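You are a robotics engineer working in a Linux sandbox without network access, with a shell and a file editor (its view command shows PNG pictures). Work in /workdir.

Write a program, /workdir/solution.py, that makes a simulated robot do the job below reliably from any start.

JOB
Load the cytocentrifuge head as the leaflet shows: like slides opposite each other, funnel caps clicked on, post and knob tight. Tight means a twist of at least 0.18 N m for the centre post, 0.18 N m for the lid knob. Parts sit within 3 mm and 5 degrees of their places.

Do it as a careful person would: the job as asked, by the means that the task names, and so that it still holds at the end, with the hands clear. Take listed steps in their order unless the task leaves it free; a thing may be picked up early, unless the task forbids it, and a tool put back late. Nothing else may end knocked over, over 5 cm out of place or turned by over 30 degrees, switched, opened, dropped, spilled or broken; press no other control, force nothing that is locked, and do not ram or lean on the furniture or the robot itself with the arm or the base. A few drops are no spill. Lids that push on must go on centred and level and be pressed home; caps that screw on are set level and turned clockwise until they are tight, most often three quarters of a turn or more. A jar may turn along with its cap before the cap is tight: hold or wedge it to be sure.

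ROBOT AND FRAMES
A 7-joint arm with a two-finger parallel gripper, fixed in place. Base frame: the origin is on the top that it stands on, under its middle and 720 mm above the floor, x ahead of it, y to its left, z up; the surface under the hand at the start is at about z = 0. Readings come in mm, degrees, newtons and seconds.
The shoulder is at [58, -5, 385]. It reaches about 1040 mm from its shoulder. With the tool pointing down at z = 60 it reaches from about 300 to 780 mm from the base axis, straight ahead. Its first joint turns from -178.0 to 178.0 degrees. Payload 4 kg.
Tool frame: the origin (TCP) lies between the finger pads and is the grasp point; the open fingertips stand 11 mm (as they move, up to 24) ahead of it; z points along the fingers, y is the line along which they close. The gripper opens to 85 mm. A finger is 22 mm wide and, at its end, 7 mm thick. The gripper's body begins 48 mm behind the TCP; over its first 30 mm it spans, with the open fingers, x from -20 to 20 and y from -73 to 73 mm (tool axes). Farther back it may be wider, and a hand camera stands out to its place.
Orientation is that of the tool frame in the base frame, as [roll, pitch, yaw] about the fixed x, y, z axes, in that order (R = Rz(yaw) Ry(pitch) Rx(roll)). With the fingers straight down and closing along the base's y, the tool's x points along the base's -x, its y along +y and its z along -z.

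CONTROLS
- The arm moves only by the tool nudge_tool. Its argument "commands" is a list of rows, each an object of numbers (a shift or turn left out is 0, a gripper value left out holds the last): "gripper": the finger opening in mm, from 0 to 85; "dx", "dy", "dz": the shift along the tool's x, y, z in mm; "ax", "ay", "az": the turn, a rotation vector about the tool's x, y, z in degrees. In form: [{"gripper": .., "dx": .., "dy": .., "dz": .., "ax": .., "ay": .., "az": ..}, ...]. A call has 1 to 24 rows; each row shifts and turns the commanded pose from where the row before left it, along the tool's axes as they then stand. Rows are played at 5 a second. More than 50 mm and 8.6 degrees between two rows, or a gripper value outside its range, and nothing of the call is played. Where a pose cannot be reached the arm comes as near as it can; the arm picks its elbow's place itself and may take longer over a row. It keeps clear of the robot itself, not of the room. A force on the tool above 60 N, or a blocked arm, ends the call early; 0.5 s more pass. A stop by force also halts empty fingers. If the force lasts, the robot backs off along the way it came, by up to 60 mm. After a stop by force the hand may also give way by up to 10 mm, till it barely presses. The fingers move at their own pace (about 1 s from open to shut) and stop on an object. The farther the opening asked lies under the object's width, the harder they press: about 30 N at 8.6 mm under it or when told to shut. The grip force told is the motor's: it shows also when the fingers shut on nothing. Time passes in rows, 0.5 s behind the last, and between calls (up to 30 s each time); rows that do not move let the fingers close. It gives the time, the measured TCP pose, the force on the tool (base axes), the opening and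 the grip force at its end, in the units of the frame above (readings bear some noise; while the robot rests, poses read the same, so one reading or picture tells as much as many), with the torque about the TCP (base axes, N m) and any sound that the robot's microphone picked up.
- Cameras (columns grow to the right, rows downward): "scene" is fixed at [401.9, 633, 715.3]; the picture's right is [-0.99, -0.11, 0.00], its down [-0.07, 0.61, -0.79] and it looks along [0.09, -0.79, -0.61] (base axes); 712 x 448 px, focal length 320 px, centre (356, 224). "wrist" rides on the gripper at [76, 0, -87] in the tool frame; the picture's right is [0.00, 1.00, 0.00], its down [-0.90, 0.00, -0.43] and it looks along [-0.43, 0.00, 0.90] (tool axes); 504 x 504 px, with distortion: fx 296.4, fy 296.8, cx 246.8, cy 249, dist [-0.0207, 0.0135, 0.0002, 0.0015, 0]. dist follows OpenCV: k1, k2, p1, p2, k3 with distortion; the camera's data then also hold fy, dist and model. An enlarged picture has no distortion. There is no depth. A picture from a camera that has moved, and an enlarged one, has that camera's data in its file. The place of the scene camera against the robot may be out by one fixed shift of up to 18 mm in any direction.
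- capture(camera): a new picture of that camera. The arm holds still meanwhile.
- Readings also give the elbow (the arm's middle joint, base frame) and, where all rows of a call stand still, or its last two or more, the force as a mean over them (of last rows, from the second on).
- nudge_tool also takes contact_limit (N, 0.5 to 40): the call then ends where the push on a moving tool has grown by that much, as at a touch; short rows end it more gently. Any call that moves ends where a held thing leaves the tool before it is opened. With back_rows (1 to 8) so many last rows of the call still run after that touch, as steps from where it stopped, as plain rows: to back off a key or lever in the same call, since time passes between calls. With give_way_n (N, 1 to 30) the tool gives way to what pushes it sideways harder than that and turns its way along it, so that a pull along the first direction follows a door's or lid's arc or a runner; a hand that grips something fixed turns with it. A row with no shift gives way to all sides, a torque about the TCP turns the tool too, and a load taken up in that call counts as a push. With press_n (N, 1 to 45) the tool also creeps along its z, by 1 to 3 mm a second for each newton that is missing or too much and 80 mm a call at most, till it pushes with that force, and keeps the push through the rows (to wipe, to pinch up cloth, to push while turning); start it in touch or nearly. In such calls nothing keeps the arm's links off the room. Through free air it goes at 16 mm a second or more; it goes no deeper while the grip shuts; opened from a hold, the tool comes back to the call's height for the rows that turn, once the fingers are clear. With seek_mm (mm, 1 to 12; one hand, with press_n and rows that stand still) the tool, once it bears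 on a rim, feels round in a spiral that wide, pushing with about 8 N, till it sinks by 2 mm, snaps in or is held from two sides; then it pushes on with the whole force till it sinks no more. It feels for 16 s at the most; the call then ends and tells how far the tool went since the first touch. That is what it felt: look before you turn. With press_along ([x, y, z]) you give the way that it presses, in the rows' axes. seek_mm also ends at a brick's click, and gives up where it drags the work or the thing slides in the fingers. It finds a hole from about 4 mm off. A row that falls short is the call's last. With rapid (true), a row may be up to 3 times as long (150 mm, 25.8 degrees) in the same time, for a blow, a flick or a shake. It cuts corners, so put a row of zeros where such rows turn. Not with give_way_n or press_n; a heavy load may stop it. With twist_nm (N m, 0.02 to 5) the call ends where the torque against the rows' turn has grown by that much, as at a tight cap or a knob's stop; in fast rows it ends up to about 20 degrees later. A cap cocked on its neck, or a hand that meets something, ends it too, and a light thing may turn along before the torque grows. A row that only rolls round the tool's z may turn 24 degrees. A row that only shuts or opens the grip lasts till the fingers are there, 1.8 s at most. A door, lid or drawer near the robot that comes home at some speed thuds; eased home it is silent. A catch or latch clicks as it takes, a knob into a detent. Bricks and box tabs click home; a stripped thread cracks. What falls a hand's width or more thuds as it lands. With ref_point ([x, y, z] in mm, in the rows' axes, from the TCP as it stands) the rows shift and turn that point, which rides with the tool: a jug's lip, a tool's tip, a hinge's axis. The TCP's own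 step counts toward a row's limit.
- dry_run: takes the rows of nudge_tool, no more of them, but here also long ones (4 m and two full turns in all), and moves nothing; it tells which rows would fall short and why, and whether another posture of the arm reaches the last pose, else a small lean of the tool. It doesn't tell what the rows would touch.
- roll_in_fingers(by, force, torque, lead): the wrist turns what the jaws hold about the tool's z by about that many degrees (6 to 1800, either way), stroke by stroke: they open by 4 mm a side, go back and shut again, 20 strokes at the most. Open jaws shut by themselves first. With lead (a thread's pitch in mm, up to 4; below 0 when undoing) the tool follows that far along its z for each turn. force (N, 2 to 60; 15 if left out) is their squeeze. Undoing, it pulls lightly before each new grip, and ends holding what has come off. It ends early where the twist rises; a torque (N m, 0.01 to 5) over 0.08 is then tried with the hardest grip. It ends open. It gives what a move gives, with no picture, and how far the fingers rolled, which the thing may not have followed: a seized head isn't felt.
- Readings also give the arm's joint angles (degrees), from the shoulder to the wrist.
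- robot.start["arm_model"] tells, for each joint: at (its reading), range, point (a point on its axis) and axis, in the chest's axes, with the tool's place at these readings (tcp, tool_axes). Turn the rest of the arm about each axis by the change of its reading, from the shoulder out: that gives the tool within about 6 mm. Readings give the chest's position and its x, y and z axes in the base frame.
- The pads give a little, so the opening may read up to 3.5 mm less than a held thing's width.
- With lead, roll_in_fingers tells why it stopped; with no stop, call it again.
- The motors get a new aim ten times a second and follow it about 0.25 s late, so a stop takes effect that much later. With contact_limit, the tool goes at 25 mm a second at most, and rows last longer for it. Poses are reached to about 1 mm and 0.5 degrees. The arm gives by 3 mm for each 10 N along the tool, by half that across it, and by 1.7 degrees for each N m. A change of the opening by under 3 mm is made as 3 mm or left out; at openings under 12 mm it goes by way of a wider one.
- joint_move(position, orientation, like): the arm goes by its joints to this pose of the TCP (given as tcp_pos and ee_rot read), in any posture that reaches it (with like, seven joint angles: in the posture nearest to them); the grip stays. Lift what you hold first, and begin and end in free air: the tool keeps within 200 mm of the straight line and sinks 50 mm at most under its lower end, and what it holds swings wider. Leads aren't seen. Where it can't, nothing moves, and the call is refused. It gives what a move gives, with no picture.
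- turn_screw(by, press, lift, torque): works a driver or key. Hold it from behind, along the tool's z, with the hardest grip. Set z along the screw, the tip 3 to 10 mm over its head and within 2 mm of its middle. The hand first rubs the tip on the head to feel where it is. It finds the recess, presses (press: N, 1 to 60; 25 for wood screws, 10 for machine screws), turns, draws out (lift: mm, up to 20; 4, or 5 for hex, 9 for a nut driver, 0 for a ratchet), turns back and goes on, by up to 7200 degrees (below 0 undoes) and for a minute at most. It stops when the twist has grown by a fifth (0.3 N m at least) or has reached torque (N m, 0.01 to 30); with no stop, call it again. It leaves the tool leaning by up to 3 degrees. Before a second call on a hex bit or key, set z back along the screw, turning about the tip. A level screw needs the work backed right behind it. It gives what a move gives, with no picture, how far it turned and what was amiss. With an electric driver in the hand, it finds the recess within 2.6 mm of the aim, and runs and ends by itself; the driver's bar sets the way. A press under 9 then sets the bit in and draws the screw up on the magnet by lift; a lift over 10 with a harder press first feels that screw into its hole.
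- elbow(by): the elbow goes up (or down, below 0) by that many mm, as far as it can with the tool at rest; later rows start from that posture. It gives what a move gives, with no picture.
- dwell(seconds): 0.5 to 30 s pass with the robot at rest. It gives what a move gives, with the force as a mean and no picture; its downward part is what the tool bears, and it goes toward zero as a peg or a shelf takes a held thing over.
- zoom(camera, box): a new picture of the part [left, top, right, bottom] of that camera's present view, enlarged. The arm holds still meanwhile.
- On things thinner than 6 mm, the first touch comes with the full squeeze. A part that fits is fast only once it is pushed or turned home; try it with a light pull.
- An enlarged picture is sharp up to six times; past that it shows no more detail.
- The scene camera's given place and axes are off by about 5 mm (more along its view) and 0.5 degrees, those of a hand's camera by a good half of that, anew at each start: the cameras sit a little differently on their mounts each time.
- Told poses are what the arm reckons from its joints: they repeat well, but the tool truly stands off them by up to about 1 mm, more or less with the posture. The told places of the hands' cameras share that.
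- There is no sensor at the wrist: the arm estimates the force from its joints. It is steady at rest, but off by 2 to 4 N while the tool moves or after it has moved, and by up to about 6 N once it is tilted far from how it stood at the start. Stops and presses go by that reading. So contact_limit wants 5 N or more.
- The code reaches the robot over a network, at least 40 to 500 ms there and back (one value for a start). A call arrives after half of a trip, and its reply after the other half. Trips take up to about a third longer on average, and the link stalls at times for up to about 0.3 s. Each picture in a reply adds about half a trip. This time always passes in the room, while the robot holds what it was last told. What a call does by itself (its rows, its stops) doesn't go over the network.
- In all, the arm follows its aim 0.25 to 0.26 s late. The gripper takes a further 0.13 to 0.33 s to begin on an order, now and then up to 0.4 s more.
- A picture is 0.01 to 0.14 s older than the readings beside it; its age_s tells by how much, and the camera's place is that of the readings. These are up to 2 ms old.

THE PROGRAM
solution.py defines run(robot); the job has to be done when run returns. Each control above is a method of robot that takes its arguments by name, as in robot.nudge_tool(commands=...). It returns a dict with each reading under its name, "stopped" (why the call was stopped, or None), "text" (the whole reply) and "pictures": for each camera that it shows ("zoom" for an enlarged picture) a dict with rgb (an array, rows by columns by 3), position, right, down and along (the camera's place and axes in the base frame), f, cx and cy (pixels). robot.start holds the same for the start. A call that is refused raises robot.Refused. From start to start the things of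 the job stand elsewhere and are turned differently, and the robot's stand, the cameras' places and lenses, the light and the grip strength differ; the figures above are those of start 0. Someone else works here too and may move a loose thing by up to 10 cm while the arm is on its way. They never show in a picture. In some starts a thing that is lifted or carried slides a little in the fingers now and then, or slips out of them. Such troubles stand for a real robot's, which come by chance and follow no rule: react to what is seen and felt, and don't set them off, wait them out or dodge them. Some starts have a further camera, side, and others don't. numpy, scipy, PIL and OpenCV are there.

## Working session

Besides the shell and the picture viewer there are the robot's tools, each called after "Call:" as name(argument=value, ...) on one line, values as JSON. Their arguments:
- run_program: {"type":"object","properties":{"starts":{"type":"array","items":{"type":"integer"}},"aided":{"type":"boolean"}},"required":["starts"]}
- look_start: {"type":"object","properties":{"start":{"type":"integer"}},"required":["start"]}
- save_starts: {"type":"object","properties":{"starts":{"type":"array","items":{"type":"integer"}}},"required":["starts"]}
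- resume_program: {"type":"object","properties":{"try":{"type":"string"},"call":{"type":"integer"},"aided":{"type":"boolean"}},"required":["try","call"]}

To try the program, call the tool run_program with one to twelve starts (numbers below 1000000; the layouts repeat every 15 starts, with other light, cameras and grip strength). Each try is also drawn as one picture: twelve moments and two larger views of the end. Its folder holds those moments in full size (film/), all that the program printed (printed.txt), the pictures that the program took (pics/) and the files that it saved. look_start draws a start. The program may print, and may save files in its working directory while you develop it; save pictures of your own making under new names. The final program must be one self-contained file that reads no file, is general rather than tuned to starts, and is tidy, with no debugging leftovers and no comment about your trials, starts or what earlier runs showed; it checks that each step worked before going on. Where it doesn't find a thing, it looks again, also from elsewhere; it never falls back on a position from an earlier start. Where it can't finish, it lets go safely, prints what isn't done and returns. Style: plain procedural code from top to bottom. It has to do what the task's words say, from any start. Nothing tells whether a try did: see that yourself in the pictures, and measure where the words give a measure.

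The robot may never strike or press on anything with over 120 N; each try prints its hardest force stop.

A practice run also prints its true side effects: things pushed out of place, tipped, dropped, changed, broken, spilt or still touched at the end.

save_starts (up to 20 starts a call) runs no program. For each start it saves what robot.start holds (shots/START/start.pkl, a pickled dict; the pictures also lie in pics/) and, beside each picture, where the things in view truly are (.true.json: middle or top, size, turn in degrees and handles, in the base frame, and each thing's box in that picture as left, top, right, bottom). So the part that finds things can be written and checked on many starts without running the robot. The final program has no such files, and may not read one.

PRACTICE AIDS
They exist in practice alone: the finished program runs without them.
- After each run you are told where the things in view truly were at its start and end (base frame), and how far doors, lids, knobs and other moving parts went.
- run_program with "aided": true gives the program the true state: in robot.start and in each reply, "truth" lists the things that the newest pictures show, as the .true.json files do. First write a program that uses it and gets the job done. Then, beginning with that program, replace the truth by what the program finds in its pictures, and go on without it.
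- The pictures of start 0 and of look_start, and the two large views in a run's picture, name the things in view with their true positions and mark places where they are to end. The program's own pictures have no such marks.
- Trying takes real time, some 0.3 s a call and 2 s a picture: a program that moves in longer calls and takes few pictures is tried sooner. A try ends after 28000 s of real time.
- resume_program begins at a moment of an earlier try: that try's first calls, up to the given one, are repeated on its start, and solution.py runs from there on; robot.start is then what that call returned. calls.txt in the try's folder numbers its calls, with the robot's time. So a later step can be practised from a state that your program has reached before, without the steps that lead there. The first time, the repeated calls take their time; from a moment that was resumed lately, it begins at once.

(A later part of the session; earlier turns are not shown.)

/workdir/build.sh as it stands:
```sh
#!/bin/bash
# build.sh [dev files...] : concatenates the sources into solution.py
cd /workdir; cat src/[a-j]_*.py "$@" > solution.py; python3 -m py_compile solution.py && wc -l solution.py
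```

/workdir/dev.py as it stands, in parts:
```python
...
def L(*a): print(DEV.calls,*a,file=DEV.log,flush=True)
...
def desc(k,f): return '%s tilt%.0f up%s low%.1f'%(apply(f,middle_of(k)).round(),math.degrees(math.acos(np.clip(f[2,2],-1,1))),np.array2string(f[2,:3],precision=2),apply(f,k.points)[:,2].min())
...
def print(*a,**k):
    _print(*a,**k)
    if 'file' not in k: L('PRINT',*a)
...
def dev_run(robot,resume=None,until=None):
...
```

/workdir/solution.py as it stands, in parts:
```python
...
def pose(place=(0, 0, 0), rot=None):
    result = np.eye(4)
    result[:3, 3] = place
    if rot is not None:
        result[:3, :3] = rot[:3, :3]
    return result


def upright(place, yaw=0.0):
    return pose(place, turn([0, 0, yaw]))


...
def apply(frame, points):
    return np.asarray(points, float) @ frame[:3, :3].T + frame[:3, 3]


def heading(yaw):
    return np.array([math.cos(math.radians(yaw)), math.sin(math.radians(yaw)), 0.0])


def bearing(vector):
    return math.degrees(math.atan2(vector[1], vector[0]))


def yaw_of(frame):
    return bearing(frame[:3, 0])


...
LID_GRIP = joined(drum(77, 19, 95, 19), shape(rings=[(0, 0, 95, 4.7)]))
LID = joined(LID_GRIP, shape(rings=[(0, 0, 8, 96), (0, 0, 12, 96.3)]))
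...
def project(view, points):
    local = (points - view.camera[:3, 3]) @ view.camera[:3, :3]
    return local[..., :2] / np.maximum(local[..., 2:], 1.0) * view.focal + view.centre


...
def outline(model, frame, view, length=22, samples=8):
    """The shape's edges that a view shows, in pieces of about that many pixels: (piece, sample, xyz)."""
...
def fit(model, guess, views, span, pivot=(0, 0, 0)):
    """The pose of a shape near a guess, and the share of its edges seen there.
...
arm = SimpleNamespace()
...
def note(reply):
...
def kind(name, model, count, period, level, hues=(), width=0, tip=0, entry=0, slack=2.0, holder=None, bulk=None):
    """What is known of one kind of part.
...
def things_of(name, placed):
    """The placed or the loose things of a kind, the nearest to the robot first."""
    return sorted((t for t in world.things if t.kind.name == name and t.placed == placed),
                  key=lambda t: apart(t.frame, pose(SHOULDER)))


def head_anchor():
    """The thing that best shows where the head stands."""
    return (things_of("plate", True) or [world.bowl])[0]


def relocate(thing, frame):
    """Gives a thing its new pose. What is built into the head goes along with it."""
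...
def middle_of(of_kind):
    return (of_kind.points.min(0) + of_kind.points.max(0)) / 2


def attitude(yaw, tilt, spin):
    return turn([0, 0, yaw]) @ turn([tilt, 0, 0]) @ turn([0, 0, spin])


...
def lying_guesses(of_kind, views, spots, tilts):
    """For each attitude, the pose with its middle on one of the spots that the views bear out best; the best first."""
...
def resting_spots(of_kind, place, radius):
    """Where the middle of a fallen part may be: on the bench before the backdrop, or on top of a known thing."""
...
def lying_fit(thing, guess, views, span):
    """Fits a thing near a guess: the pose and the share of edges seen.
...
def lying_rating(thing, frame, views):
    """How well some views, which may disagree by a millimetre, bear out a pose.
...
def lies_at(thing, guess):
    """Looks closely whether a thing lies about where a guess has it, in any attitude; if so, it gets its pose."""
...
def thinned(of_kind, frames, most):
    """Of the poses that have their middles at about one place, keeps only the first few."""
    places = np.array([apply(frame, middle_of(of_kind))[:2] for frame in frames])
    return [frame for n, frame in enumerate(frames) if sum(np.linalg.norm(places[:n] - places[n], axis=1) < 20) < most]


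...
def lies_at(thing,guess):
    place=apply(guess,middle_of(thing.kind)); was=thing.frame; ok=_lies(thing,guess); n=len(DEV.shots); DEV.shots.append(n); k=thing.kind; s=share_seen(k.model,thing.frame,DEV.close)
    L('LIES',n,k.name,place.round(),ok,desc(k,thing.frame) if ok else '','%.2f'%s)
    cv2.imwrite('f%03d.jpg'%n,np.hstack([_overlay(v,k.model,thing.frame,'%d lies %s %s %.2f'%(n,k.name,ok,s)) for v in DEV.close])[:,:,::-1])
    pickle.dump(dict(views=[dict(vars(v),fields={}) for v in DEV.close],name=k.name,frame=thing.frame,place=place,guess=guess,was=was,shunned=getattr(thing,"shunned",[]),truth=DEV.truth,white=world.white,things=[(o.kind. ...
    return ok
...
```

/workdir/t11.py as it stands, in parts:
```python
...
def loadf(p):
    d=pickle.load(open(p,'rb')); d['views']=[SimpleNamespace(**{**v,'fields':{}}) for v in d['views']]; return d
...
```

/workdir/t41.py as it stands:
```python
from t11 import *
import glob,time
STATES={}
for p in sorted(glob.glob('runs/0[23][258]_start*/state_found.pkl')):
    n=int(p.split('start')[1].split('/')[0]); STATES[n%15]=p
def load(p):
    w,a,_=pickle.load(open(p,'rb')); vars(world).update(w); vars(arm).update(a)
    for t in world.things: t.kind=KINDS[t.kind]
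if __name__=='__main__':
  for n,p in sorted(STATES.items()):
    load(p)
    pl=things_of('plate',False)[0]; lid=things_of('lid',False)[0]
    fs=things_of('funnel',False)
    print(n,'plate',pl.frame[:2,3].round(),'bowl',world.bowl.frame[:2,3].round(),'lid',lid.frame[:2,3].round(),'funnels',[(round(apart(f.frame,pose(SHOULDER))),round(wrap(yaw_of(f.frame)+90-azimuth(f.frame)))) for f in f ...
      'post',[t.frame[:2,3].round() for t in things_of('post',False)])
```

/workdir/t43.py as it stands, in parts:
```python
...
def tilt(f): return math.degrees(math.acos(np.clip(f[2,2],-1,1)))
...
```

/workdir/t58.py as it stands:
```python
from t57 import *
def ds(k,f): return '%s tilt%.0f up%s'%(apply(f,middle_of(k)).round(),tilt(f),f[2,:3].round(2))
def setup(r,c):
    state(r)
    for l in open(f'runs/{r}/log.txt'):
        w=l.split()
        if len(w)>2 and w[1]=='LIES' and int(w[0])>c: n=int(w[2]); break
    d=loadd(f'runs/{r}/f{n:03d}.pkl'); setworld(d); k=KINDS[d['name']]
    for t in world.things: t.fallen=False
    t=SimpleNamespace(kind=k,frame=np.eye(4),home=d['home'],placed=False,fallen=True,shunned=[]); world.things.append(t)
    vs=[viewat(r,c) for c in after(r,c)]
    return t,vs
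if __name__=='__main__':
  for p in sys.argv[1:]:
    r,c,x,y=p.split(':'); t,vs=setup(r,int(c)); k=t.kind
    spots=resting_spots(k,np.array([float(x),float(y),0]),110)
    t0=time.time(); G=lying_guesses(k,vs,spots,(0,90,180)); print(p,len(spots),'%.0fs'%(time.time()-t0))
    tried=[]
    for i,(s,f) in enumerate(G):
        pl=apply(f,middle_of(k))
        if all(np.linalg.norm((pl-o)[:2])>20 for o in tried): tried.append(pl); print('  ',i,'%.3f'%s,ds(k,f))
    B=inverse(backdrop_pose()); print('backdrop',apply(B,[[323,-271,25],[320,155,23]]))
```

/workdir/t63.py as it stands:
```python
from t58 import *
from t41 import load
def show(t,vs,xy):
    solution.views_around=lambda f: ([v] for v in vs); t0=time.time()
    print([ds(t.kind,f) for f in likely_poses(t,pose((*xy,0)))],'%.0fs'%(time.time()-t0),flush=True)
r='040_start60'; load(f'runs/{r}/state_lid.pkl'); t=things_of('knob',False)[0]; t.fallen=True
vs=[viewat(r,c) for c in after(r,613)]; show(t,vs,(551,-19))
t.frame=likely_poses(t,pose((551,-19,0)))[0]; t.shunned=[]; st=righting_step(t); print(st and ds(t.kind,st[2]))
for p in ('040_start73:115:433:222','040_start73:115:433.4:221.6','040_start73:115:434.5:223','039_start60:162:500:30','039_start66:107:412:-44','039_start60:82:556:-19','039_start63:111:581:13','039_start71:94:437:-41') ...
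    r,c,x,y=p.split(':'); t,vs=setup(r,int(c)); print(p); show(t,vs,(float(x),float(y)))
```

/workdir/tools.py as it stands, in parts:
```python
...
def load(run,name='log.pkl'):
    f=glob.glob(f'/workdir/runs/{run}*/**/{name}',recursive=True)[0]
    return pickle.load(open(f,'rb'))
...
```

```bash
cd /workdir && ls | grep -v "^t[0-9]" | tr '\n' ' '; echo; ls src; ./build.sh; diff solution_041.py solution.py
tail -n 11 exp11.py > tail.txt; head -2 tail.txt
cat > exp11.py <<'EOF'

# ======== experiment: the whole job, letting go of some parts in mid-carry and losing track of the head
DROP=SimpleNamespace(rng=None,left=None,count=0)
CHANCE=dict(clip=0.08,funnel=0.3,knob=0.4,post=0.1,cap=0.1,plate=0.1,lid=0.2,slide=0)
_play,_take2=play,take
def take(thing,grasp):
    DROP.left=None
    if not thing.placed and not getattr(thing,'dropped',0) and DROP.rng.random()<CHANCE[thing.kind.name]:
        DROP.left=int(DROP.rng.integers(9,34)); thing.dropped=1
    return _take2(thing,grasp)
def play(rows,**o):
    if arm.part is None: DROP.left=DROP.left if sys._getframe(2).f_code.co_name in ('grip',) else None
    if arm.part is not None and DROP.left is not None and not o:
        if DROP.left<len(rows):
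            i,DROP.left=DROP.left,None
            rows=[dict(r) for r in rows[:i+2]]; rows[i]['gripper']=float(arm.opening+16)
            L('DROP',arm.part.kind.name,i)
            note(arm.robot.nudge_tool(commands=rows[:24])); arm.aim,arm.aim_known=arm.tool,False
            if i>=24: note(arm.robot.nudge_tool(commands=[{'gripper':float(arm.opening+16)}]))
            return _play([{'gripper':0.0},{'dz':0.0}]) or 'dropped'
        DROP.left-=len(rows)
    return _play(rows,**o)
_likely=likely_poses
def likely_poses(thing,patch):
    DROP.count+=1
    if DROP.count>28: raise RuntimeError('enough')
    r=_likely(thing,patch); L('PATCH',patch[:2,3].round(),*[desc(thing.kind,f) for f in r]); return r
_insert=insert
def insert(host,seat):
    if DROP.rng.random()<{'cap':0.35,'lid':0.3,'knob':0.3}.get(arm.part.kind.name,0.12) and DROP.left is None:
        a=head_anchor(); d=DROP.rng.uniform(30,100)*heading(DROP.rng.uniform(0,360)); y=DROP.rng.uniform(-4,4)
        L('MOVED true',a.frame[:3,3],'y%.1f'%yaw_of(a.frame),'by',d,'%.1f'%y)
        relocate(a,upright(a.frame[:3,3]+d,yaw_of(a.frame)+y))
    return _insert(host,seat)
_fh=find_head
def find_head():
    _fh(); a=head_anchor(); L('HEADFOUND',a.frame[:3,3],'y%.1f'%yaw_of(a.frame))
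def run(robot):
    DROP.rng=np.random.default_rng(int(np.array(robot.start['pictures']['wrist']['rgb']).sum())+1)
    dev_run(robot)
EOF
./build.sh dev.py exp11.py && mkdir -p /tmp/chk && cd /tmp/chk && python3 -c "
import sys; sys.path.insert(0,'/workdir'); import solution as S; print(S.DROP, S.CHANCE)"
```

```text
__pycache__ build.sh dev.py devv.py draft_right.py e1.py edit.py exp1.py exp11.py exp2.py exp3.py exp4.py exp5.py exp6.py exp7.py exp8.py fs.py fs2.py knobviews.pkl lib0.py lint.py lying1.pkl lying2.pkl mont.py o1.txt o2.txt old_dev_motion.py pfit.py pics runs shots solution.py solution_041.py src src_v1 src_v2 src_v3 src_v4 src_v5 src_v6 src_v7 src_v8 src_v9 start0 tools.py v x1.py x2.py 
a_head.py
b_shapes.py
c_vision.py
d_motion.py
e_finding.py
f_planning.py
g_handling.py
h_fallen.py
i_job.py
j_run.py
1864 solution.py
1416,1418c1416,1420
<     """Fits a thing near a guess: the pose and the share of edges seen, which is none if it lies sunk in the bench."""
<     before, thing.frame = thing.frame, guess
<     frame, share = measure(thing, views, span, pivot=middle_of(thing.kind))
---
>     """Fits a thing near a guess: the pose and the share of edges seen.
> 
>     That share is none if the pose lies sunk in the bench, or just where another of the kind is known to be."""
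>     k, before, thing.frame = thing.kind, thing.frame, guess
>     frame, share = measure(thing, views, span, pivot=middle_of(k))
1420c1422,1425
<     return frame, share * (apply(frame, thing.kind.points)[:, 2].min() > -max(3, span[2]))
---
>     sunk = apply(frame, k.points)[:, 2].min() < -max(3, span[2])
>     taken = any(np.linalg.norm(apply(frame, middle_of(k)) - apply(other.frame, middle_of(k))) < 10
>                 for other in world.things if other.kind is k and other is not thing)
>     return frame, 0 if sunk or taken else share
_insert=insert
def insert(host,seat):
2011 solution.py
namespace(rng=None, left=None, count=0) {'clip': 0.08, 'funnel': 0.3, 'knob': 0.4, 'post': 0.1, 'cap': 0.1, 'plate': 0.1, 'lid': 0.2, 'slide': 0}
```

Call:
run_program(starts=[60,61,66,71,73,79,87,88], aided=true)

```text
start 60: the program ran to its end; ended at 1046 s after 465 calls; force stops 0; side effects: none; picture: runs/044_start60/film.png
truly, at the start (base frame, mm): rotor bowl middle [550.0, -19.0, 26.0], turned 136.0 degrees; carrier plate middle [312.0, 75.0, 16.0], turned 135.0 degrees; slide clip middle [489.0, 166.0, 33.0], turned 135.0 degrees; cell slide middle [445.0, 123.0, 42.0], turned 135.0 degrees; sample funnel middle [899.0, -206.0, 37.0], turned 139.0 degrees; slide clip middle [440.0, 216.0, 33.0], turned 135.0 degrees; cell slide middle [347.0, 222.0, 42.0], turned 135.0 degrees; sample funnel middle [846.0, -160.0, 37.0], turned 139.0 degrees; slide clip middle [391.0, 266.0, 33.0], turned 135.0 degrees; cell slide middle [396.0, 172.0, 42.0], turned 135.0 degrees; sample funnel middle [793.0, -114.0, 37.0], turned 139.0 degrees; slide clip middle [342.0, 316.0, 33.0], turned 135.0 degrees; cell slide middle [298.0, 272.0, 42.0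], turned 135.0 degrees; sample funnel middle [740.0, -68.0, 37.0], turned 139.0 degrees; rotor lid middle [729.0, -302.0, 52.0], turned 139.0 degrees; funnel cap middle [677.0, -125.0, 10.0], turned 139.0 degrees
truly, at the end (base frame, mm): rotor bowl middle [550.0, -19.0, 26.0], turned 136.0 degrees; carrier plate middle [551.0, -19.0, 24.0], turned 137.0 degrees; slide clip middle [499.0, 29.0, 47.0], turned 47.0 degrees; cell slide middle [500.0, -73.0, 62.0], turned 137.0 degrees; sample funnel middle [511.0, 19.0, 57.0], turned 47.0 degrees; slide clip middle [503.0, -70.0, 47.0], turned 137.0 degrees; cell slide middle [606.0, -69.0, 62.0], turned -133.0 degrees; sample funnel middle [589.0, 21.0, 57.0], turned -43.0 degrees; slide clip middle [599.0, 33.0, 47.0], turned -43.0 degrees; cell slide middle [602.0, 35.0, 62.0], turned -43.0 degrees; sample funnel middle [591.0, -55.0, 57.0], turned -133.0 degrees; slide clip middle [602.0, -66.0, 47.0], turned -133.0 degrees; cell slide middle [496.0, 32.0, 62.0], turned 47.0 degrees; sample funnel middle [514.0, -59.0, 57.0], turned 137.0 degrees; rotor lid middle [551.0, -19.0, 80.0], turned 171.0 degrees; funnel cap middle [515.0, 15.0, 87.0], turned 105.0 degrees
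the head is loaded
real 1567 s

start 61: the program ran to its end; ended at 3749 s after 1273 calls; force stops 0; side effects: none; picture: runs/044_start61/film.png
truly, at the start (base frame, mm): rotor bowl middle [556.0, -9.0, 26.0], turned 140.0 degrees; carrier plate middle [357.0, 124.0, 16.0], turned 136.0 degrees; slide clip middle [532.0, 218.0, 33.0], turned 136.0 degrees; cell slide middle [489.0, 174.0, 42.0], turned 136.0 degrees; sample funnel middle [934.0, -197.0, 37.0], turned 132.0 degrees; slide clip middle [482.0, 267.0, 33.0], turned 136.0 degrees; cell slide middle [389.0, 271.0, 42.0], turned 136.0 degrees; sample funnel middle [887.0, -145.0, 37.0], turned 132.0 degrees; slide clip middle [432.0, 316.0, 33.0], turned 136.0 degrees; cell slide middle [439.0, 223.0, 42.0], turned 136.0 degrees; sample funnel middle [840.0, -94.0, 37.0], turned 132.0 degrees; slide clip middle [382.0, 365.0, 33.0], turned 136.0 degrees; cell slide middle [339.0, 320.0, 42.0], turned 136.0 degrees; sample funnel middle [793.0, -42.0, 37.0], turned 132.0 degrees; rotor lid middle [754.0, -273.0, 52.0], turned 132.0 degrees; funnel cap middle [724.0, -91.0, 10.0], turned 132.0 degrees
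truly, at the end (base frame, mm): rotor bowl middle [643.0, 28.0, 26.0], turned 139.0 degrees; carrier plate middle [644.0, 28.0, 24.0], turned 139.0 degrees; slide clip middle [590.0, 74.0, 47.0], turned 49.0 degrees; sample funnel middle [609.0, -14.0, 57.0], turned 139.0 degrees; slide clip middle [598.0, -25.0, 47.0], turned 139.0 degrees; slide clip middle [690.0, 81.0, 47.0], turned -41.0 degrees; cell slide middle [693.0, 84.0, 62.0], turned -41.0 degrees; sample funnel middle [680.0, 69.0, 57.0], turned -41.0 degrees; cell slide middle [587.0, 76.0, 62.0], turned 49.0 degrees; rotor lid middle [639.0, 46.0, 104.0], turned 159.0 degrees; funnel cap middle [606.0, 59.0, 87.0], turned 106.0 degrees; funnel cap middle [613.0, -10.0, 87.0], turned -159.0 degrees; funnel cap middle [676.0, 65.0, 87.0], turned -164.0 degrees; centre post middle [643.0, 28.0, 88.0], turned 64.0 degrees; lid knob middle [281.0, 261.0, 15.0], turned 136.0 degrees; towel middle [24.0, 498.0, 1.0], its own corners [[281.0, 531.0, 1.0], [70.0, 746.0, 2.0], [-221.0, 467.0, 1.0], [-10.0, 252.0, 1.0]], 100% lying open
the funnel has slipped out of the fingers
it found no way there; nothing moved
the funnel has slipped out of the fingers
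it found no way there; nothing moved
the lid has slipped out of the fingers
the fallen lid is not to be found
not done: lid, knob
real 4558 s

start 66: the program ran to its end; ended at 1041 s after 342 calls; force stops 0; side effects: none; picture: runs/044_start66/film.png
truly, at the start (base frame, mm): rotor bowl middle [501.0, -57.0, 26.0], turned 135.0 degrees; carrier plate middle [282.0, 56.0, 16.0], turned 133.0 degrees; slide clip middle [462.0, 142.0, 33.0], turned 133.0 degrees; cell slide middle [416.0, 99.0, 42.0], turned 133.0 degrees; sample funnel middle [879.0, -302.0, 37.0], turned 128.0 degrees; slide clip middle [414.0, 193.0, 33.0], turned 133.0 degrees; cell slide middle [321.0, 202.0, 42.0], turned 133.0 degrees; sample funnel middle [836.0, -247.0, 37.0], turned 128.0 degrees; slide clip middle [366.0, 244.0, 33.0], turned 133.0 degrees; cell slide middle [369.0, 151.0, 42.0], turned 133.0 degrees; sample funnel middle [792.0, -192.0, 37.0], turned 128.0 degrees; slide clip middle [319.0, 295.0, 33.0], turned 133.0 degrees; cell slide middle [273.0, 253.0, 42.0], turned 133.0 degrees; sample funnel middle [749.0, -137.0, 37.0], turned 128.0 degrees; rotor lid middle [694.0, -365.0, 52.0], turned 128.0 degrees; funnel cap middle [676.0, -182.0, 10.0], turned 128.0 degrees
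truly, at the end (base frame, mm): rotor bowl middle [501.0, -57.0, 26.0], turned 135.0 degrees; carrier plate middle [501.0, -57.0, 24.0], turned 136.0 degrees; slide clip middle [451.0, -8.0, 47.0], turned 46.0 degrees; cell slide middle [449.0, -109.0, 62.0], turned 135.0 degrees; sample funnel middle [967.0, -332.0, 11.0], turned 120.0 degrees; slide clip middle [452.0, -107.0, 47.0], turned 136.0 degrees; cell slide middle [448.0, -5.0, 62.0], turned 46.0 degrees; sample funnel middle [895.0, -276.0, 18.0], turned -101.0 degrees; slide clip middle [552.0, -106.0, 47.0], turned -134.0 degrees; cell slide middle [553.0, -6.0, 62.0], turned -44.0 degrees; sample funnel middle [540.0, -19.0, 57.0], turned -44.0 degrees; slide clip middle [550.0, -8.0, 47.0], turned -44.0 degrees; cell slide middle [555.0, -108.0, 62.0], turned -135.0 degrees; sample funnel middle [541.0, -95.0, 57.0], turned -134.0 degrees; rotor lid middle [694.0, -365.0, 52.0], turned 128.0 degrees; funnel cap middle [676.0, -182.0, 10.0], turned 128.0 degrees
the funnel has slipped out of the fingers
the funnel has slipped out of the fingers
the fallen funnel cannot be stood up
not done: funnels, caps, lid, knob
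real 1375 s

start 71: the program ran to its end; ended at 2484 s after 840 calls; force stops 0; side effects: none; picture: runs/044_start71/film.png
truly, at the start (base frame, mm): rotor bowl middle [559.0, -7.0, 26.0], turned 135.0 degrees; carrier plate middle [361.0, 118.0, 16.0], turned 138.0 degrees; slide clip middle [533.0, 219.0, 33.0], turned 138.0 degrees; cell slide middle [492.0, 173.0, 42.0], turned 138.0 degrees; sample funnel middle [958.0, -182.0, 37.0], turned 142.0 degrees; slide clip middle [481.0, 266.0, 33.0], turned 138.0 degrees; cell slide middle [387.0, 267.0, 42.0], turned 138.0 degrees; sample funnel middle [902.0, -140.0, 37.0], turned 142.0 degrees; slide clip middle [429.0, 313.0, 33.0], turned 138.0 degrees; cell slide middle [439.0, 220.0, 42.0], turned 138.0 degrees; sample funnel middle [847.0, -97.0, 37.0], turned 142.0 degrees; slide clip middle [377.0, 360.0, 33.0], turned 138.0 degrees; cell slide middle [335.0, 313.0, 42.0], turned 138.0 degrees; sample funnel middle [791.0, -54.0, 37.0], turned 142.0 degrees; rotor lid middle [794.0, -289.0, 52.0], turned 142.0 degrees; funnel cap middle [732.0, -115.0, 10.0], turned 142.0 degrees
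truly, at the end (base frame, mm): rotor bowl middle [559.0, -6.0, 26.0], turned 135.0 degrees; carrier plate middle [560.0, -6.0, 24.0], turned 136.0 degrees; slide clip middle [510.0, 43.0, 47.0], turned 46.0 degrees; cell slide middle [509.0, -59.0, 62.0], turned 136.0 degrees; sample funnel middle [522.0, -44.0, 57.0], turned 136.0 degrees; slide clip middle [511.0, -56.0, 47.0], turned 136.0 degrees; cell slide middle [612.0, -57.0, 62.0], turned -135.0 degrees; sample funnel middle [522.0, 32.0, 57.0], turned 46.0 degrees; slide clip middle [609.0, 44.0, 47.0], turned -44.0 degrees; cell slide middle [611.0, 48.0, 62.0], turned -44.0 degrees; sample funnel middle [598.0, 33.0, 57.0], turned -44.0 degrees; slide clip middle [610.0, -54.0, 47.0], turned -134.0 degrees; cell slide middle [508.0, 46.0, 62.0], turned 46.0 degrees; sample funnel middle [599.0, -44.0, 57.0], turned -134.0 degrees; rotor lid middle [559.0, -6.0, 80.0], turned -174.0 degrees; funnel cap middle [526.0, 29.0, 87.0], turned 119.0 degrees
the post has slipped out of the fingers
the post has slipped out of the fingers
the clip has slipped out of the fingers
the funnel has slipped out of the fingers
the cap has slipped out of the fingers
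the lid has slipped out of the fingers
the knob has slipped out of the fingers
the head is loaded
real 3427 s

start 73: the program ran to its end; ended at 1881 s after 666 calls; force stops 0; side effects: none; picture: runs/044_start73/film.png
truly, at the start (base frame, mm): rotor bowl middle [528.0, -30.0, 26.0], turned 138.0 degrees; carrier plate middle [303.0, 83.0, 16.0], turned 134.0 degrees; slide clip middle [482.0, 171.0, 33.0], turned 134.0 degrees; cell slide middle [437.0, 128.0, 42.0], turned 134.0 degrees; sample funnel middle [904.0, -245.0, 37.0], turned 131.0 degrees; slide clip middle [433.0, 222.0, 33.0], turned 134.0 degrees; cell slide middle [340.0, 230.0, 42.0], turned 134.0 degrees; sample funnel middle [859.0, -192.0, 37.0], turned 131.0 degrees; slide clip middle [385.0, 272.0, 33.0], turned 134.0 degrees; cell slide middle [388.0, 179.0, 42.0], turned 134.0 degrees; sample funnel middle [813.0, -139.0, 37.0], turned 131.0 degrees; slide clip middle [336.0, 323.0, 33.0], turned 134.0 degrees; cell slide middle [292.0, 280.0, 42.0], turned 134.0 degrees; sample funnel middle [768.0, -86.0, 37.0], turned 131.0 degrees; rotor lid middle [722.0, -315.0, 52.0], turned 131.0 degrees; funnel cap middle [697.0, -133.0, 10.0], turned 131.0 degrees
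truly, at the end (base frame, mm): rotor bowl middle [528.0, -30.0, 26.0], turned 138.0 degrees; carrier plate middle [529.0, -30.0, 24.0], turned 138.0 degrees; slide clip middle [477.0, 17.0, 47.0], turned 48.0 degrees; cell slide middle [479.0, -85.0, 62.0], turned 138.0 degrees; sample funnel middle [492.0, -70.0, 57.0], turned 138.0 degrees; slide clip middle [482.0, -82.0, 47.0], turned 138.0 degrees; cell slide middle [474.0, 20.0, 62.0], turned 48.0 degrees; sample funnel middle [565.0, 11.0, 57.0], turned -42.0 degrees; slide clip middle [581.0, -77.0, 47.0], turned -132.0 degrees; cell slide middle [578.0, 25.0, 62.0], turned -42.0 degrees; sample funnel middle [569.0, -66.0, 57.0], turned -132.0 degrees; slide clip middle [575.0, 22.0, 47.0], turned -42.0 degrees; cell slide middle [584.0, -79.0, 62.0], turned -132.0 degrees; sample funnel middle [489.0, 7.0, 57.0], turned 48.0 degrees; rotor lid middle [529.0, -30.0, 80.0], turned -171.0 degrees; funnel cap middle [493.0, 3.0, 87.0], turned 97.0 degrees
the funnel has slipped out of the fingers
the fingers did not close on the funnel
the lid has slipped out of the fingers
the knob has slipped out of the fingers
the head is loaded
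real 2676 s

start 79: the program ran to its end; ended at 1211 s after 509 calls; force stops 0; side effects: none; picture: runs/044_start79/film.png
truly, at the start (base frame, mm): rotor bowl middle [450.0, -27.0, 26.0], turned 40.0 degrees; carrier plate middle [580.0, 177.0, 16.0], turned 45.0 degrees; slide clip middle [672.0, 0.0, 33.0], turned 45.0 degrees; cell slide middle [628.0, 44.0, 42.0], turned 45.0 degrees; sample funnel middle [288.0, -411.0, 37.0], turned 44.0 degrees; slide clip middle [721.0, 49.0, 33.0], turned 45.0 degrees; cell slide middle [727.0, 143.0, 42.0], turned 45.0 degrees; sample funnel middle [338.0, -362.0, 37.0], turned 44.0 degrees; slide clip middle [771.0, 99.0, 33.0], turned 45.0 degrees; cell slide middle [677.0, 93.0, 42.0], turned 45.0 degrees; sample funnel middle [388.0, -313.0, 37.0], turned 44.0 degrees; slide clip middle [820.0, 148.0, 33.0], turned 45.0 degrees; cell slide middle [776.0, 192.0, 42.0], turned 45.0 degrees; sample funnel middle [438.0, -264.0, 37.0], turned 44.0 degrees; rotor lid middle [205.0, -234.0, 52.0], turned 44.0 degrees; funnel cap middle [386.0, -197.0, 10.0], turned 44.0 degrees
truly, at the end (base frame, mm): rotor bowl middle [450.0, -27.0, 26.0], turned 40.0 degrees; carrier plate middle [450.0, -27.0, 24.0], turned 40.0 degrees; slide clip middle [505.0, 18.0, 47.0], turned -50.0 degrees; cell slide middle [403.0, 30.0, 62.0], turned 40.0 degrees; sample funnel middle [486.0, -68.0, 57.0], turned -140.0 degrees; slide clip middle [496.0, -81.0, 47.0], turned -140.0 degrees; cell slide middle [393.0, -75.0, 62.0], turned 130.0 degrees; sample funnel middle [409.0, -62.0, 57.0], turned 130.0 degrees; slide clip middle [405.0, 27.0, 47.0], turned 40.0 degrees; cell slide middle [498.0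, -84.0, 62.0], turned -140.0 degrees; sample funnel middle [415.0, 15.0, 57.0], turned 40.0 degrees; slide clip middle [397.0, -72.0, 47.0], turned 130.0 degrees; cell slide middle [508.0, 21.0, 62.0], turned -50.0 degrees; sample funnel middle [493.0, 7.0, 57.0], turned -50.0 degrees; rotor lid middle [451.0, -27.0, 80.0], turned 100.0 degrees; funnel cap middle [413.0, -59.0, 87.0], turned 109.0 degrees
the clip has slipped out of the fingers
the head is loaded
real 1740 s

start 87: the program ran to its end; ended at 1355 s after 543 calls; force stops 0; side effects: none; picture: runs/044_start87/film.png
truly, at the start (base frame, mm): rotor bowl middle [523.0, -42.0, 26.0], turned 135.0 degrees; carrier plate middle [303.0, 92.0, 16.0], turned 129.0 degrees; slide clip middle [488.0, 164.0, 33.0], turned 129.0 degrees; cell slide middle [440.0, 125.0, 42.0], turned 129.0 degrees; sample funnel middle [899.0, -249.0, 37.0], turned 129.0 degrees; slide clip middle [445.0, 219.0, 33.0], turned 129.0 degrees; cell slide middle [353.0, 234.0, 42.0], turned 129.0 degrees; sample funnel middle [855.0, -194.0, 37.0], turned 129.0 degrees; slide clip middle [401.0, 273.0, 33.0], turned 129.0 degrees; cell slide middle [396.0, 180.0, 42.0], turned 129.0 degrees; sample funnel middle [811.0, -140.0, 37.0], turned 129.0 degrees; slide clip middle [357.0, 328.0, 33.0], turned 129.0 degrees; cell slide middle [309.0, 289.0, 42.0], turned 129.0 degrees; sample funnel middle [767.0, -85.0, 37.0], turned 129.0 degrees; rotor lid middle [715.0, -314.0, 52.0], turned 129.0 degrees; funnel cap middle [695.0, -131.0, 10.0], turned 129.0 degrees
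truly, at the end (base frame, mm): rotor bowl middle [590.0, 23.0, 26.0], turned 135.0 degrees; carrier plate middle [591.0, 23.0, 24.0], turned 135.0 degrees; slide clip middle [541.0, -27.0, 47.0], turned 135.0 degrees; cell slide middle [538.0, -30.0, 62.0], turned 135.0 degrees; sample funnel middle [553.0, 62.0, 57.0], turned 45.0 degrees; slide clip middle [541.0, 72.0, 47.0], turned 45.0 degrees; cell slide middle [538.0, 75.0, 62.0], turned 45.0 degrees; sample funnel middle [630.0, 61.0, 57.0], turned -45.0 degrees; slide clip middle [641.0, 72.0, 47.0], turned -45.0 degrees; cell slide middle [644.0, 75.0, 62.0], turned -45.0 degrees; sample funnel middle [629.0, -16.0, 57.0], turned -135.0 degrees; slide clip middle [640.0, -27.0, 47.0], turned -135.0 degrees; cell slide middle [643.0, -30.0, 62.0], turned -135.0 degrees; sample funnel middle [553.0, -17.0, 57.0], turned 135.0 degrees; rotor lid middle [590.0, 22.0, 80.0], turned 149.0 degrees; funnel cap middle [557.0, -13.0, 87.0], turned -171.0 degrees
the funnel has slipped out of the fingers
the knob has slipped out of the fingers
it found no way there; nothing moved
the head is loaded
real 1889 s

start 88: the program ran to its end; ended at 1237 s after 531 calls; force stops 0; side effects: none; picture: runs/044_start88/film.png
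truly, at the start (base frame, mm): rotor bowl middle [528.0, -30.0, 26.0], turned 138.0 degrees; carrier plate middle [303.0, 83.0, 16.0], turned 134.0 degrees; slide clip middle [482.0, 171.0, 33.0], turned 134.0 degrees; cell slide middle [437.0, 128.0, 42.0], turned 134.0 degrees; sample funnel middle [904.0, -245.0, 37.0], turned 131.0 degrees; slide clip middle [433.0, 222.0, 33.0], turned 134.0 degrees; cell slide middle [340.0, 230.0, 42.0], turned 134.0 degrees; sample funnel middle [859.0, -192.0, 37.0], turned 131.0 degrees; slide clip middle [385.0, 272.0, 33.0], turned 134.0 degrees; cell slide middle [388.0, 179.0, 42.0], turned 134.0 degrees; sample funnel middle [813.0, -139.0, 37.0], turned 131.0 degrees; slide clip middle [336.0, 323.0, 33.0], turned 134.0 degrees; cell slide middle [292.0, 280.0, 42.0], turned 134.0 degrees; sample funnel middle [768.0, -86.0, 37.0], turned 131.0 degrees; rotor lid middle [722.0, -315.0, 52.0], turned 131.0 degrees; funnel cap middle [697.0, -133.0, 10.0], turned 131.0 degrees
truly, at the end (base frame, mm): rotor bowl middle [528.0, -30.0, 26.0], turned 138.0 degrees; carrier plate middle [529.0, -30.0, 24.0], turned 138.0 degrees; slide clip middle [476.0, 17.0, 47.0], turned 48.0 degrees; cell slide middle [478.0, -85.0, 62.0], turned 138.0 degrees; sample funnel middle [488.0, 6.0, 57.0], turned 48.0 degrees; slide clip middle [482.0, -82.0, 47.0], turned 138.0 degrees; cell slide middle [474.0, 20.0, 62.0], turned 48.0 degrees; sample funnel middle [566.0, 10.0, 57.0], turned -42.0 degrees; slide clip middle [581.0, -77.0, 47.0], turned -132.0 degrees; cell slide middle [579.0, 25.0, 62.0], turned -42.0 degrees; sample funnel middle [569.0, -66.0, 57.0], turned -132.0 degrees; slide clip middle [576.0, 22.0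, 47.0], turned -42.0 degrees; cell slide middle [583.0, -80.0, 62.0], turned -132.0 degrees; sample funnel middle [493.0, -71.0, 57.0], turned 138.0 degrees; rotor lid middle [529.0, -30.0, 80.0], turned 149.0 degrees; funnel cap middle [492.0, 2.0, 87.0], turned 97.0 degrees
the post has slipped out of the fingers
the knob has slipped out of the fingers
the head is loaded
real 1784 s
```

```bash
cd /workdir; for s in 60 61 66 71 73 79 87 88; do grep -h "MOVED\|HEADFOUND" runs/044_start$s/log.txt | cut -c1-90 | sed "s/^/$s: /"; done | awk '/MOVED/{printf "\n%s",$0; next}{ $1=""; printf " ->%s",$0}' | sed -e 's/  */ /g' -e 's/MOVED true//' -e 's/HEADFOUND//g' | head -40; echo; grep "DROP\|PRINT\|LIES\|REGRASP" runs/044_start66/log.txt | cut -c1-150; echo;  grep "DROP\|PRINT\|LIES\|REGRASP\|PATCH" runs/044_start61/log.txt | sed -n '/DROP lid\|lid has/,$p' | head -8 | cut -c1-220
```

```text
60: 104  [550.7 -18.4 12. ] y-43.0 by [ 34.6 -81.5 0. ] 2.5 -> 108  [550.5 -18.4 12. ] y-42.6
60: 308  [550.7 -18.8 12. ] y-43.0 by [ 0.2 -82. 0. ] 3.2 -> 314  [550.4 -18.4 12. ] y-43.0
60: 427  [550.4 -18.4 12. ] y-43.0 by [-88.6 -1.4 0. ] 4.0 -> 431  [550.3 -18.4 12. ] y-42.9 -> 35  [639.2 29.7 0. ] y-31.1
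61: 171  [643.7 28.1 12. ] y-40.7 by [ 15.3 -32.2 0. ] -0.2 -> 175  [643.1 28. 12. ] y-41.1
61: 550  [643.1 28. 12. ] y-41.1 by [-97. -14.8 0. ] 3.3 -> 554  [642.8 28.2 12. ] y-41.3
61: 629  [642.8 28.2 12. ] y-41.3 by [-5.1 53. 0. ] 1.8 -> 633  [643. 28.2 12. ] y-41.0
66: 254  [501.6 -57.5 12. ] y-44.5 by [25.5 26.3 0. ] -3.0 -> 259  [501.5 -57.4 12. ] y-44.5
71: 211  [559. -6.9 12. ] y-44.8 by [35.5 24.8 0. ] 4.0 -> 215  [558.6 -6.9 12. ] y-43.5
71: 247  [559.1 -7.1 12. ] y-44.8 by [-54.4 44.5 0. ] 1.2 -> 253  [558.4 -7.1 12. ] y-44.1
73: 75  [527.7 -30.1 12. ] y-42.2 by [ 56.2 -75.9 0. ] -2.3 -> 80  [527.2 -30.6 12. ] y-42.9
73: 470  [527.7 -30.2 12. ] y-42.0 by [-31.8 -1.1 0. ] 0.9 -> 474  [526.6 -30.7 12. ] y-42.1
73: 519  [526.6 -30.7 12. ] y-42.1 by [45.9 27.3 0. ] -0.9 -> 523  [527. -30.7 12. ] y-42.2
79: 102  [450.9 -27.5 12. ] y39.5 by [-19.9 -74.7 0. ] 2.4 -> 107  [450.2 -27.6 12. ] y40.5
79: 180  [450.9 -27.5 12. ] y39.6 by [-55.6 -20.2 0. ] -2.0 -> 185  [450. -27.6 12. ] y39.3
79: 219  [450.6 -27.4 12. ] y39.6 by [-83.9 30.7 0. ] -2.9 -> 224  [449.9 -27.9 12. ] y39.6
79: 242  [449.9 -27.9 12. ] y39.6 by [ 6.1 -95.2 0. ] -3.7 -> 246  [450.3 -27.4 12. ] y38.4
79: 276  [450.3 -27.4 12. ] y38.4 by [11.1 72.6 0. ] -0.9 -> 280  [449.5 -27.3 12. ] y39.6
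79: 296  [449.5 -27.3 12. ] y39.6 by [-61.9 16. 0. ] -0.2 -> 301  [449.8 -27.8 12. ] y39.4
79: 424  [449.8 -27.8 12. ] y39.4 by [ 1.2 35.9 0. ] -3.1 -> 428  [449.4 -27.6 12. ] y39.2 -> 35  [588.6 19.6 0. ] y-45.5
87: 360  [590.5 21.8 12. ] y-45.0 by [-44.3 8. 0. ] -2.9 -> 364  [590.4 21.9 12. ] y-45.2
88: 361  [528.2 -30.5 12. ] y-42.3 by [ 21.1 -32.4 0. ] -3.5 -> 365  [527.9 -30.5 12. ] y-42.5
88: 403  [527.9 -30.5 12. ] y-42.5 by [ 67.8 -14.1 0. ] -2.0 -> 407  [527.8 -30.3 12. ] y-42.6
88: 453  [527.8 -30.3 12. ] y-42.6 by [-36.9 -67.2 0. ] -0.3 -> 457  [527.8 -30.3 12. ] y-42.6
230 DROP funnel 1
232 PRINT the funnel has slipped out of the fingers
247 LIES 142 funnel [ 895. -277.   18.] True [ 895. -277.   19.] tilt90 up[ 1.   -0.08  0.01] low4.2 0.73
284 LIES 221 funnel [ 895. -277.   18.] True [ 895. -277.   19.] tilt90 up[ 1.   -0.08  0.  ] low4.6 0.73
318 LIES 302 funnel [ 895. -277.   20.] True [ 895. -277.   19.] tilt90 up[ 1.   -0.08 -0.  ] low4.7 0.75
324 DROP funnel 3
326 PRINT the funnel has slipped out of the fingers
341 LIES 381 funnel [ 967. -333.   13.] True [ 968. -333.   12.] tilt89 up[0.99 0.16 0.01] low1.0 0.95
341 PRINT the fallen funnel cannot be stood up
342 PRINT not done: funnels, caps, lid, knob

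658 DROP lid 15
660 PRINT the lid has slipped out of the fingers
667 PATCH [642.  29.] [644.  27.  74.] tilt1 up[-0.01  0.01  1.  ] low29.8 [655. -38.  90.] tilt97 up[-0.    0.99 -0.13] low0.8 [713.  11. 120.] tilt96 up[-0.    0.99 -0.11] low30.3
674 LIES 660 lid [644.  27.  74.] False  0.28
681 LIES 696 lid [655. -38.  90.] False  0.22
688 LIES 732 lid [713.  11. 120.] False  0.32
695 PATCH [462.  29.] [516.  83.  89.] tilt88 up[-0.    1.    0.03] low-6.9 [439. 120.  88.] tilt90 up[ 0.  1. -0.] low-6.3 [357.  54.  83.] tilt98 up[ 0.    0.99 -0.13] low-5.5
702 LIES 781 lid [516.  83.  89.] False  0.23
```

View /workdir/runs/044_start61/f660.jpg

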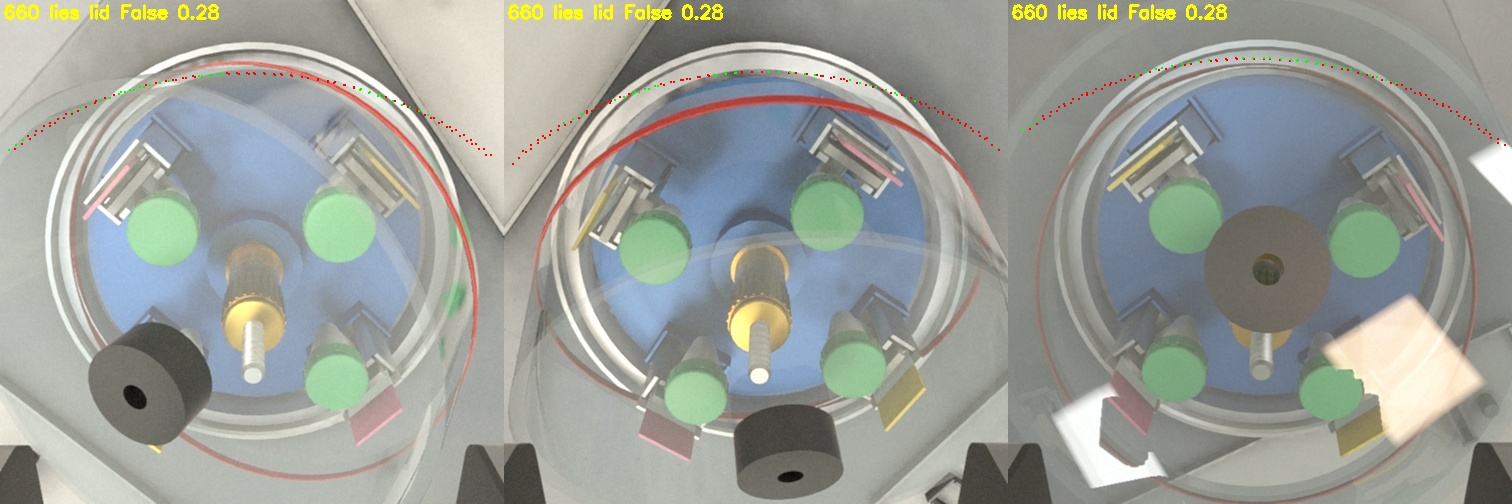

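```bash
cd /workdir && cat t63.py; cat t11.py | head -20; ls runs/044_start61 | grep -v "^f[0-9]" | tr '\n' ' '; ls runs/044_start61/f6[2-6]0*
```

```text
import pickle,sys
from solution import *
np.set_printoptions(precision=2,suppress=True,linewidth=200)
def loadf(p):
    d=pickle.load(open(p,'rb')); d['views']=[SimpleNamespace(**{**v,'fields':{}}) for v in d['views']]; return d
if __name__=='__main__':
  d=loadf('runs/015_start0/f078.pkl'); m=KINDS[d['name']].model; v=d['views']
  print(d['guess'],d['span'],d['pivot'],len(outline(m,d['guess'],v[0])),len(outline(m,d['guess'],v[0],12,2)))
  s=search(m,d['guess'],v,d['span'],np.array(d['pivot'],float)); e=inverse(d['guess'])@s; print(e[:3,3],rotvec(e),share_seen(m,s,v),share_seen(m,d['guess'],v))
  f,sh=fit(m,d['guess'],v,d['span'],d['pivot']); e=inverse(d['guess'])@f; print(e[:3,3],rotvec(e),sh)
calls.txt film film.png log.txt pics printed.txt solution.py state_caps.pkl state_clips.pkl state_found.pkl state_funnels.pkl state_plate.pkl state_post.pkl state_slides.pkl survey.pkl runs/044_start61/f620.jpg
runs/044_start61/f620.pkl
runs/044_start61/f630.jpg
runs/044_start61/f630.pkl
runs/044_start61/f640.jpg
runs/044_start61/f640.pkl
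runs/044_start61/f650.jpg
runs/044_start61/f650.pkl
runs/044_start61/f660.jpg
runs/044_start61/f660.pklcat: t63.py: No such file or directory
```

```bash
cd /workdir && ./build.sh && grep -n "FIT" runs/044_start61/log.txt | awk '$4>=560 && $4<=660 {print $1,$4,$5,$6}' | awk '{split($1,a,":"); k=a[2]" "$3" "$4; if(k!=p)print $0; p=k}'; cat > t67.py <<'EOF'
from t43 import *
import solution as S
run,wide,close=sys.argv[1:4]
load(f'runs/{run}/state_caps.pkl')
W=loadf(f'runs/{run}/f{wide}.pkl')['views']; C=loadf(f'runs/{run}/f{close}.pkl')
t=things_of('lid',False)[0]; t.fallen=True; t.frame=C['was']; k=t.kind
for v in W: v.solids=v.solids[:6]
D=lambda f:'%s tilt %.0f'%(apply(f,middle_of(k)).round(),tilt(f))
for tilts in ((0,90,180),(0,15,90,180),(0,10,20,90,180)):
    t0=time.time()
    g=thinned(k,lying_guesses(k,W,resting_spots(k,np.array([642.,29,0]),110),tilts),3)
    fits=[lying_fit(t,x,W,(5,5,8,20,20,25)) for x in g[:40]]
    print(tilts,[D(x) for x in g[:3]],'%.0fs'%(time.time()-t0)); 
    fits.sort(key=lambda r:-r[1]); print('   ',[(D(f),round(s,2)) for f,s in fits[:4]],flush=True)
S.close_views=lambda *a:C['views']
print(lies_at(t,fits[0][0]),D(t.frame),lying_rating(t,t.frame,C['views']))
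EOF
```

```text
1864 solution.py
```

```bash
cd /workdir && grep "FIT" runs/044_start61/log.txt | awk '$3>=560 && $3<=660 {k=$1" "$4" "$5; if(k!=p)print $1,$3,$4,$5; p=k}'
```

```text
534 560 head_stands_still plate
536 561 measure_hold funnel
536 563 insert clip
544 564 stands_in funnel
546 565 measure_loose cap
552 566 head_stands_still plate
556 567 head_stands_still plate
558 568 measure_hold cap
558 570 insert funnel
563 571 stands_in cap
574 572 stands_in cap
576 573 measure_loose cap
582 574 head_stands_still plate
584 575 measure_hold cap
584 577 insert funnel
589 578 stands_in cap
598 579 stands_in cap
600 580 measure_loose cap
606 581 head_stands_still plate
608 582 measure_hold cap
608 584 insert funnel
613 585 stands_in cap
623 586 stands_in cap
625 587 measure_loose cap
631 588 head_stands_still plate
635 589 head_stands_still plate
637 590 measure_hold cap
637 592 insert funnel
642 593 stands_in cap
652 594 stands_in cap
654 595 measure_loose lid
667 596 lying_fit lid
674 622 lying_fit lid
```

```bash
cd /workdir && sed -i 's/^for v in W: v.solids=v.solids\[:6\]/for v in W: v.solids=v.solids[:6]/' t67.py && OMP_NUM_THREADS=1 timeout 550 python3 t67.py 044_start61 596 660
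```

```text
(0, 90, 180) ['[644.  28.  70.] tilt 0', '[640.  42.  70.] tilt 180', '[662. -46.  90.] tilt 90'] 18s
    [('[643.  28.  74.] tilt 0', 0.67), ('[655. -37.  93.] tilt 98', 0.54), ('[639.  43.  71.] tilt 177', 0.53), ('[549.  75. 124.] tilt 96', 0.47)]
(0, 15, 90, 180) ['[644.  28.  70.] tilt 0', '[651.  42.  70.] tilt 15', '[658.  24.  70.] tilt 15'] 35s
    [('[643.  28.  74.] tilt 0', 0.67), ('[652.  25.  78.] tilt 8', 0.63), ('[629.  26.  88.] tilt 9', 0.62), ('[655. -37.  93.] tilt 98', 0.54)]
(0, 10, 20, 90, 180) ['[644.  28.  70.] tilt 0', '[640.  38.  70.] tilt 10', '[648.  38.  70.] tilt 10'] 43s
    [('[643.  28.  74.] tilt 0', 0.67), ('[641.  40.  79.] tilt 15', 0.63), ('[646.  37.  73.] tilt 9', 0.58), ('[655. -37.  93.] tilt 98', 0.54)]
False [642.  29. 217.] tilt 0 0.43527716186252774
```

```bash
cd /workdir && cat > t68.py <<'EOF'
from t43 import *
import solution as S
run,wide,close=sys.argv[1:4]
load(f'runs/{run}/state_caps.pkl')
W=loadf(f'runs/{run}/f{wide}.pkl')['views']; C=loadf(f'runs/{run}/f{close}.pkl')
t=things_of('lid',False)[0]; t.fallen=True; t.frame=C['was']; k=t.kind
for v in W: v.solids=v.solids[:6]
D=lambda f:'%s tilt %.0f dir %.0f'%(apply(f,middle_of(k)).round(),tilt(f),bearing(f[:3,2]))
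def ray(v,px):
    d=v.camera[:3,:3]@np.array([*((np.array(px)-v.centre)/v.focal),1]); return v.camera[:3,3],d/np.linalg.norm(d)
A=np.zeros((3,3));b=np.zeros(3)
for v,px in zip(C['views'],((135,396),(790-504,477),(1267-1008,271))):
    o,d=ray(v,px); M=np.eye(3)-np.outer(d,d); A+=M; b+=M@o
top=np.linalg.solve(A,b); print(top)
best=[]
for yaw in range(0,360,45):
    g=pose(top,attitude(yaw,12,0))@pose((0,0,-95))
    f,s=fit(LID_GRIP,g,C['views'],np.array((3,3,3,10,10,0.)),(0,0,95)); best.append((s,f))
s,f=max(best,key=lambda r:r[0]); print('grip',s,D(f))
f,s=fit(LID,f,C['views'],np.array((2,2,2,5,5,0.)),(0,0,95)); print('lid',s,D(f),lying_rating(t,f,C['views']),'wide',lying_fit(t,f,W,(2,2,2,3,3,3))[1])
ims=[]
for v in W:
    im=v.image.astype(np.uint8).copy()
    for q in project(v,apply(f,outline(k.model,f,v)))[:,1]: cv2.circle(im,tuple(q.round().astype(int)),0,(0,255,0),-1)
    ims.append(im)
cv2.imwrite('v/a.png',np.hstack(ims)[:,:,::-1])
EOF
OMP_NUM_THREADS=1 timeout 550 python3 t68.py 044_start61 596 660
```

```text
[637.04  66.09 147.93]
grip 1.0 [639.  48. 108.] tilt 25 dir 97
lid 0.7900677200902935 [639.  48. 108.] tilt 25 dir 97 0.8203209488923775 wide 0.7585034013605442
```

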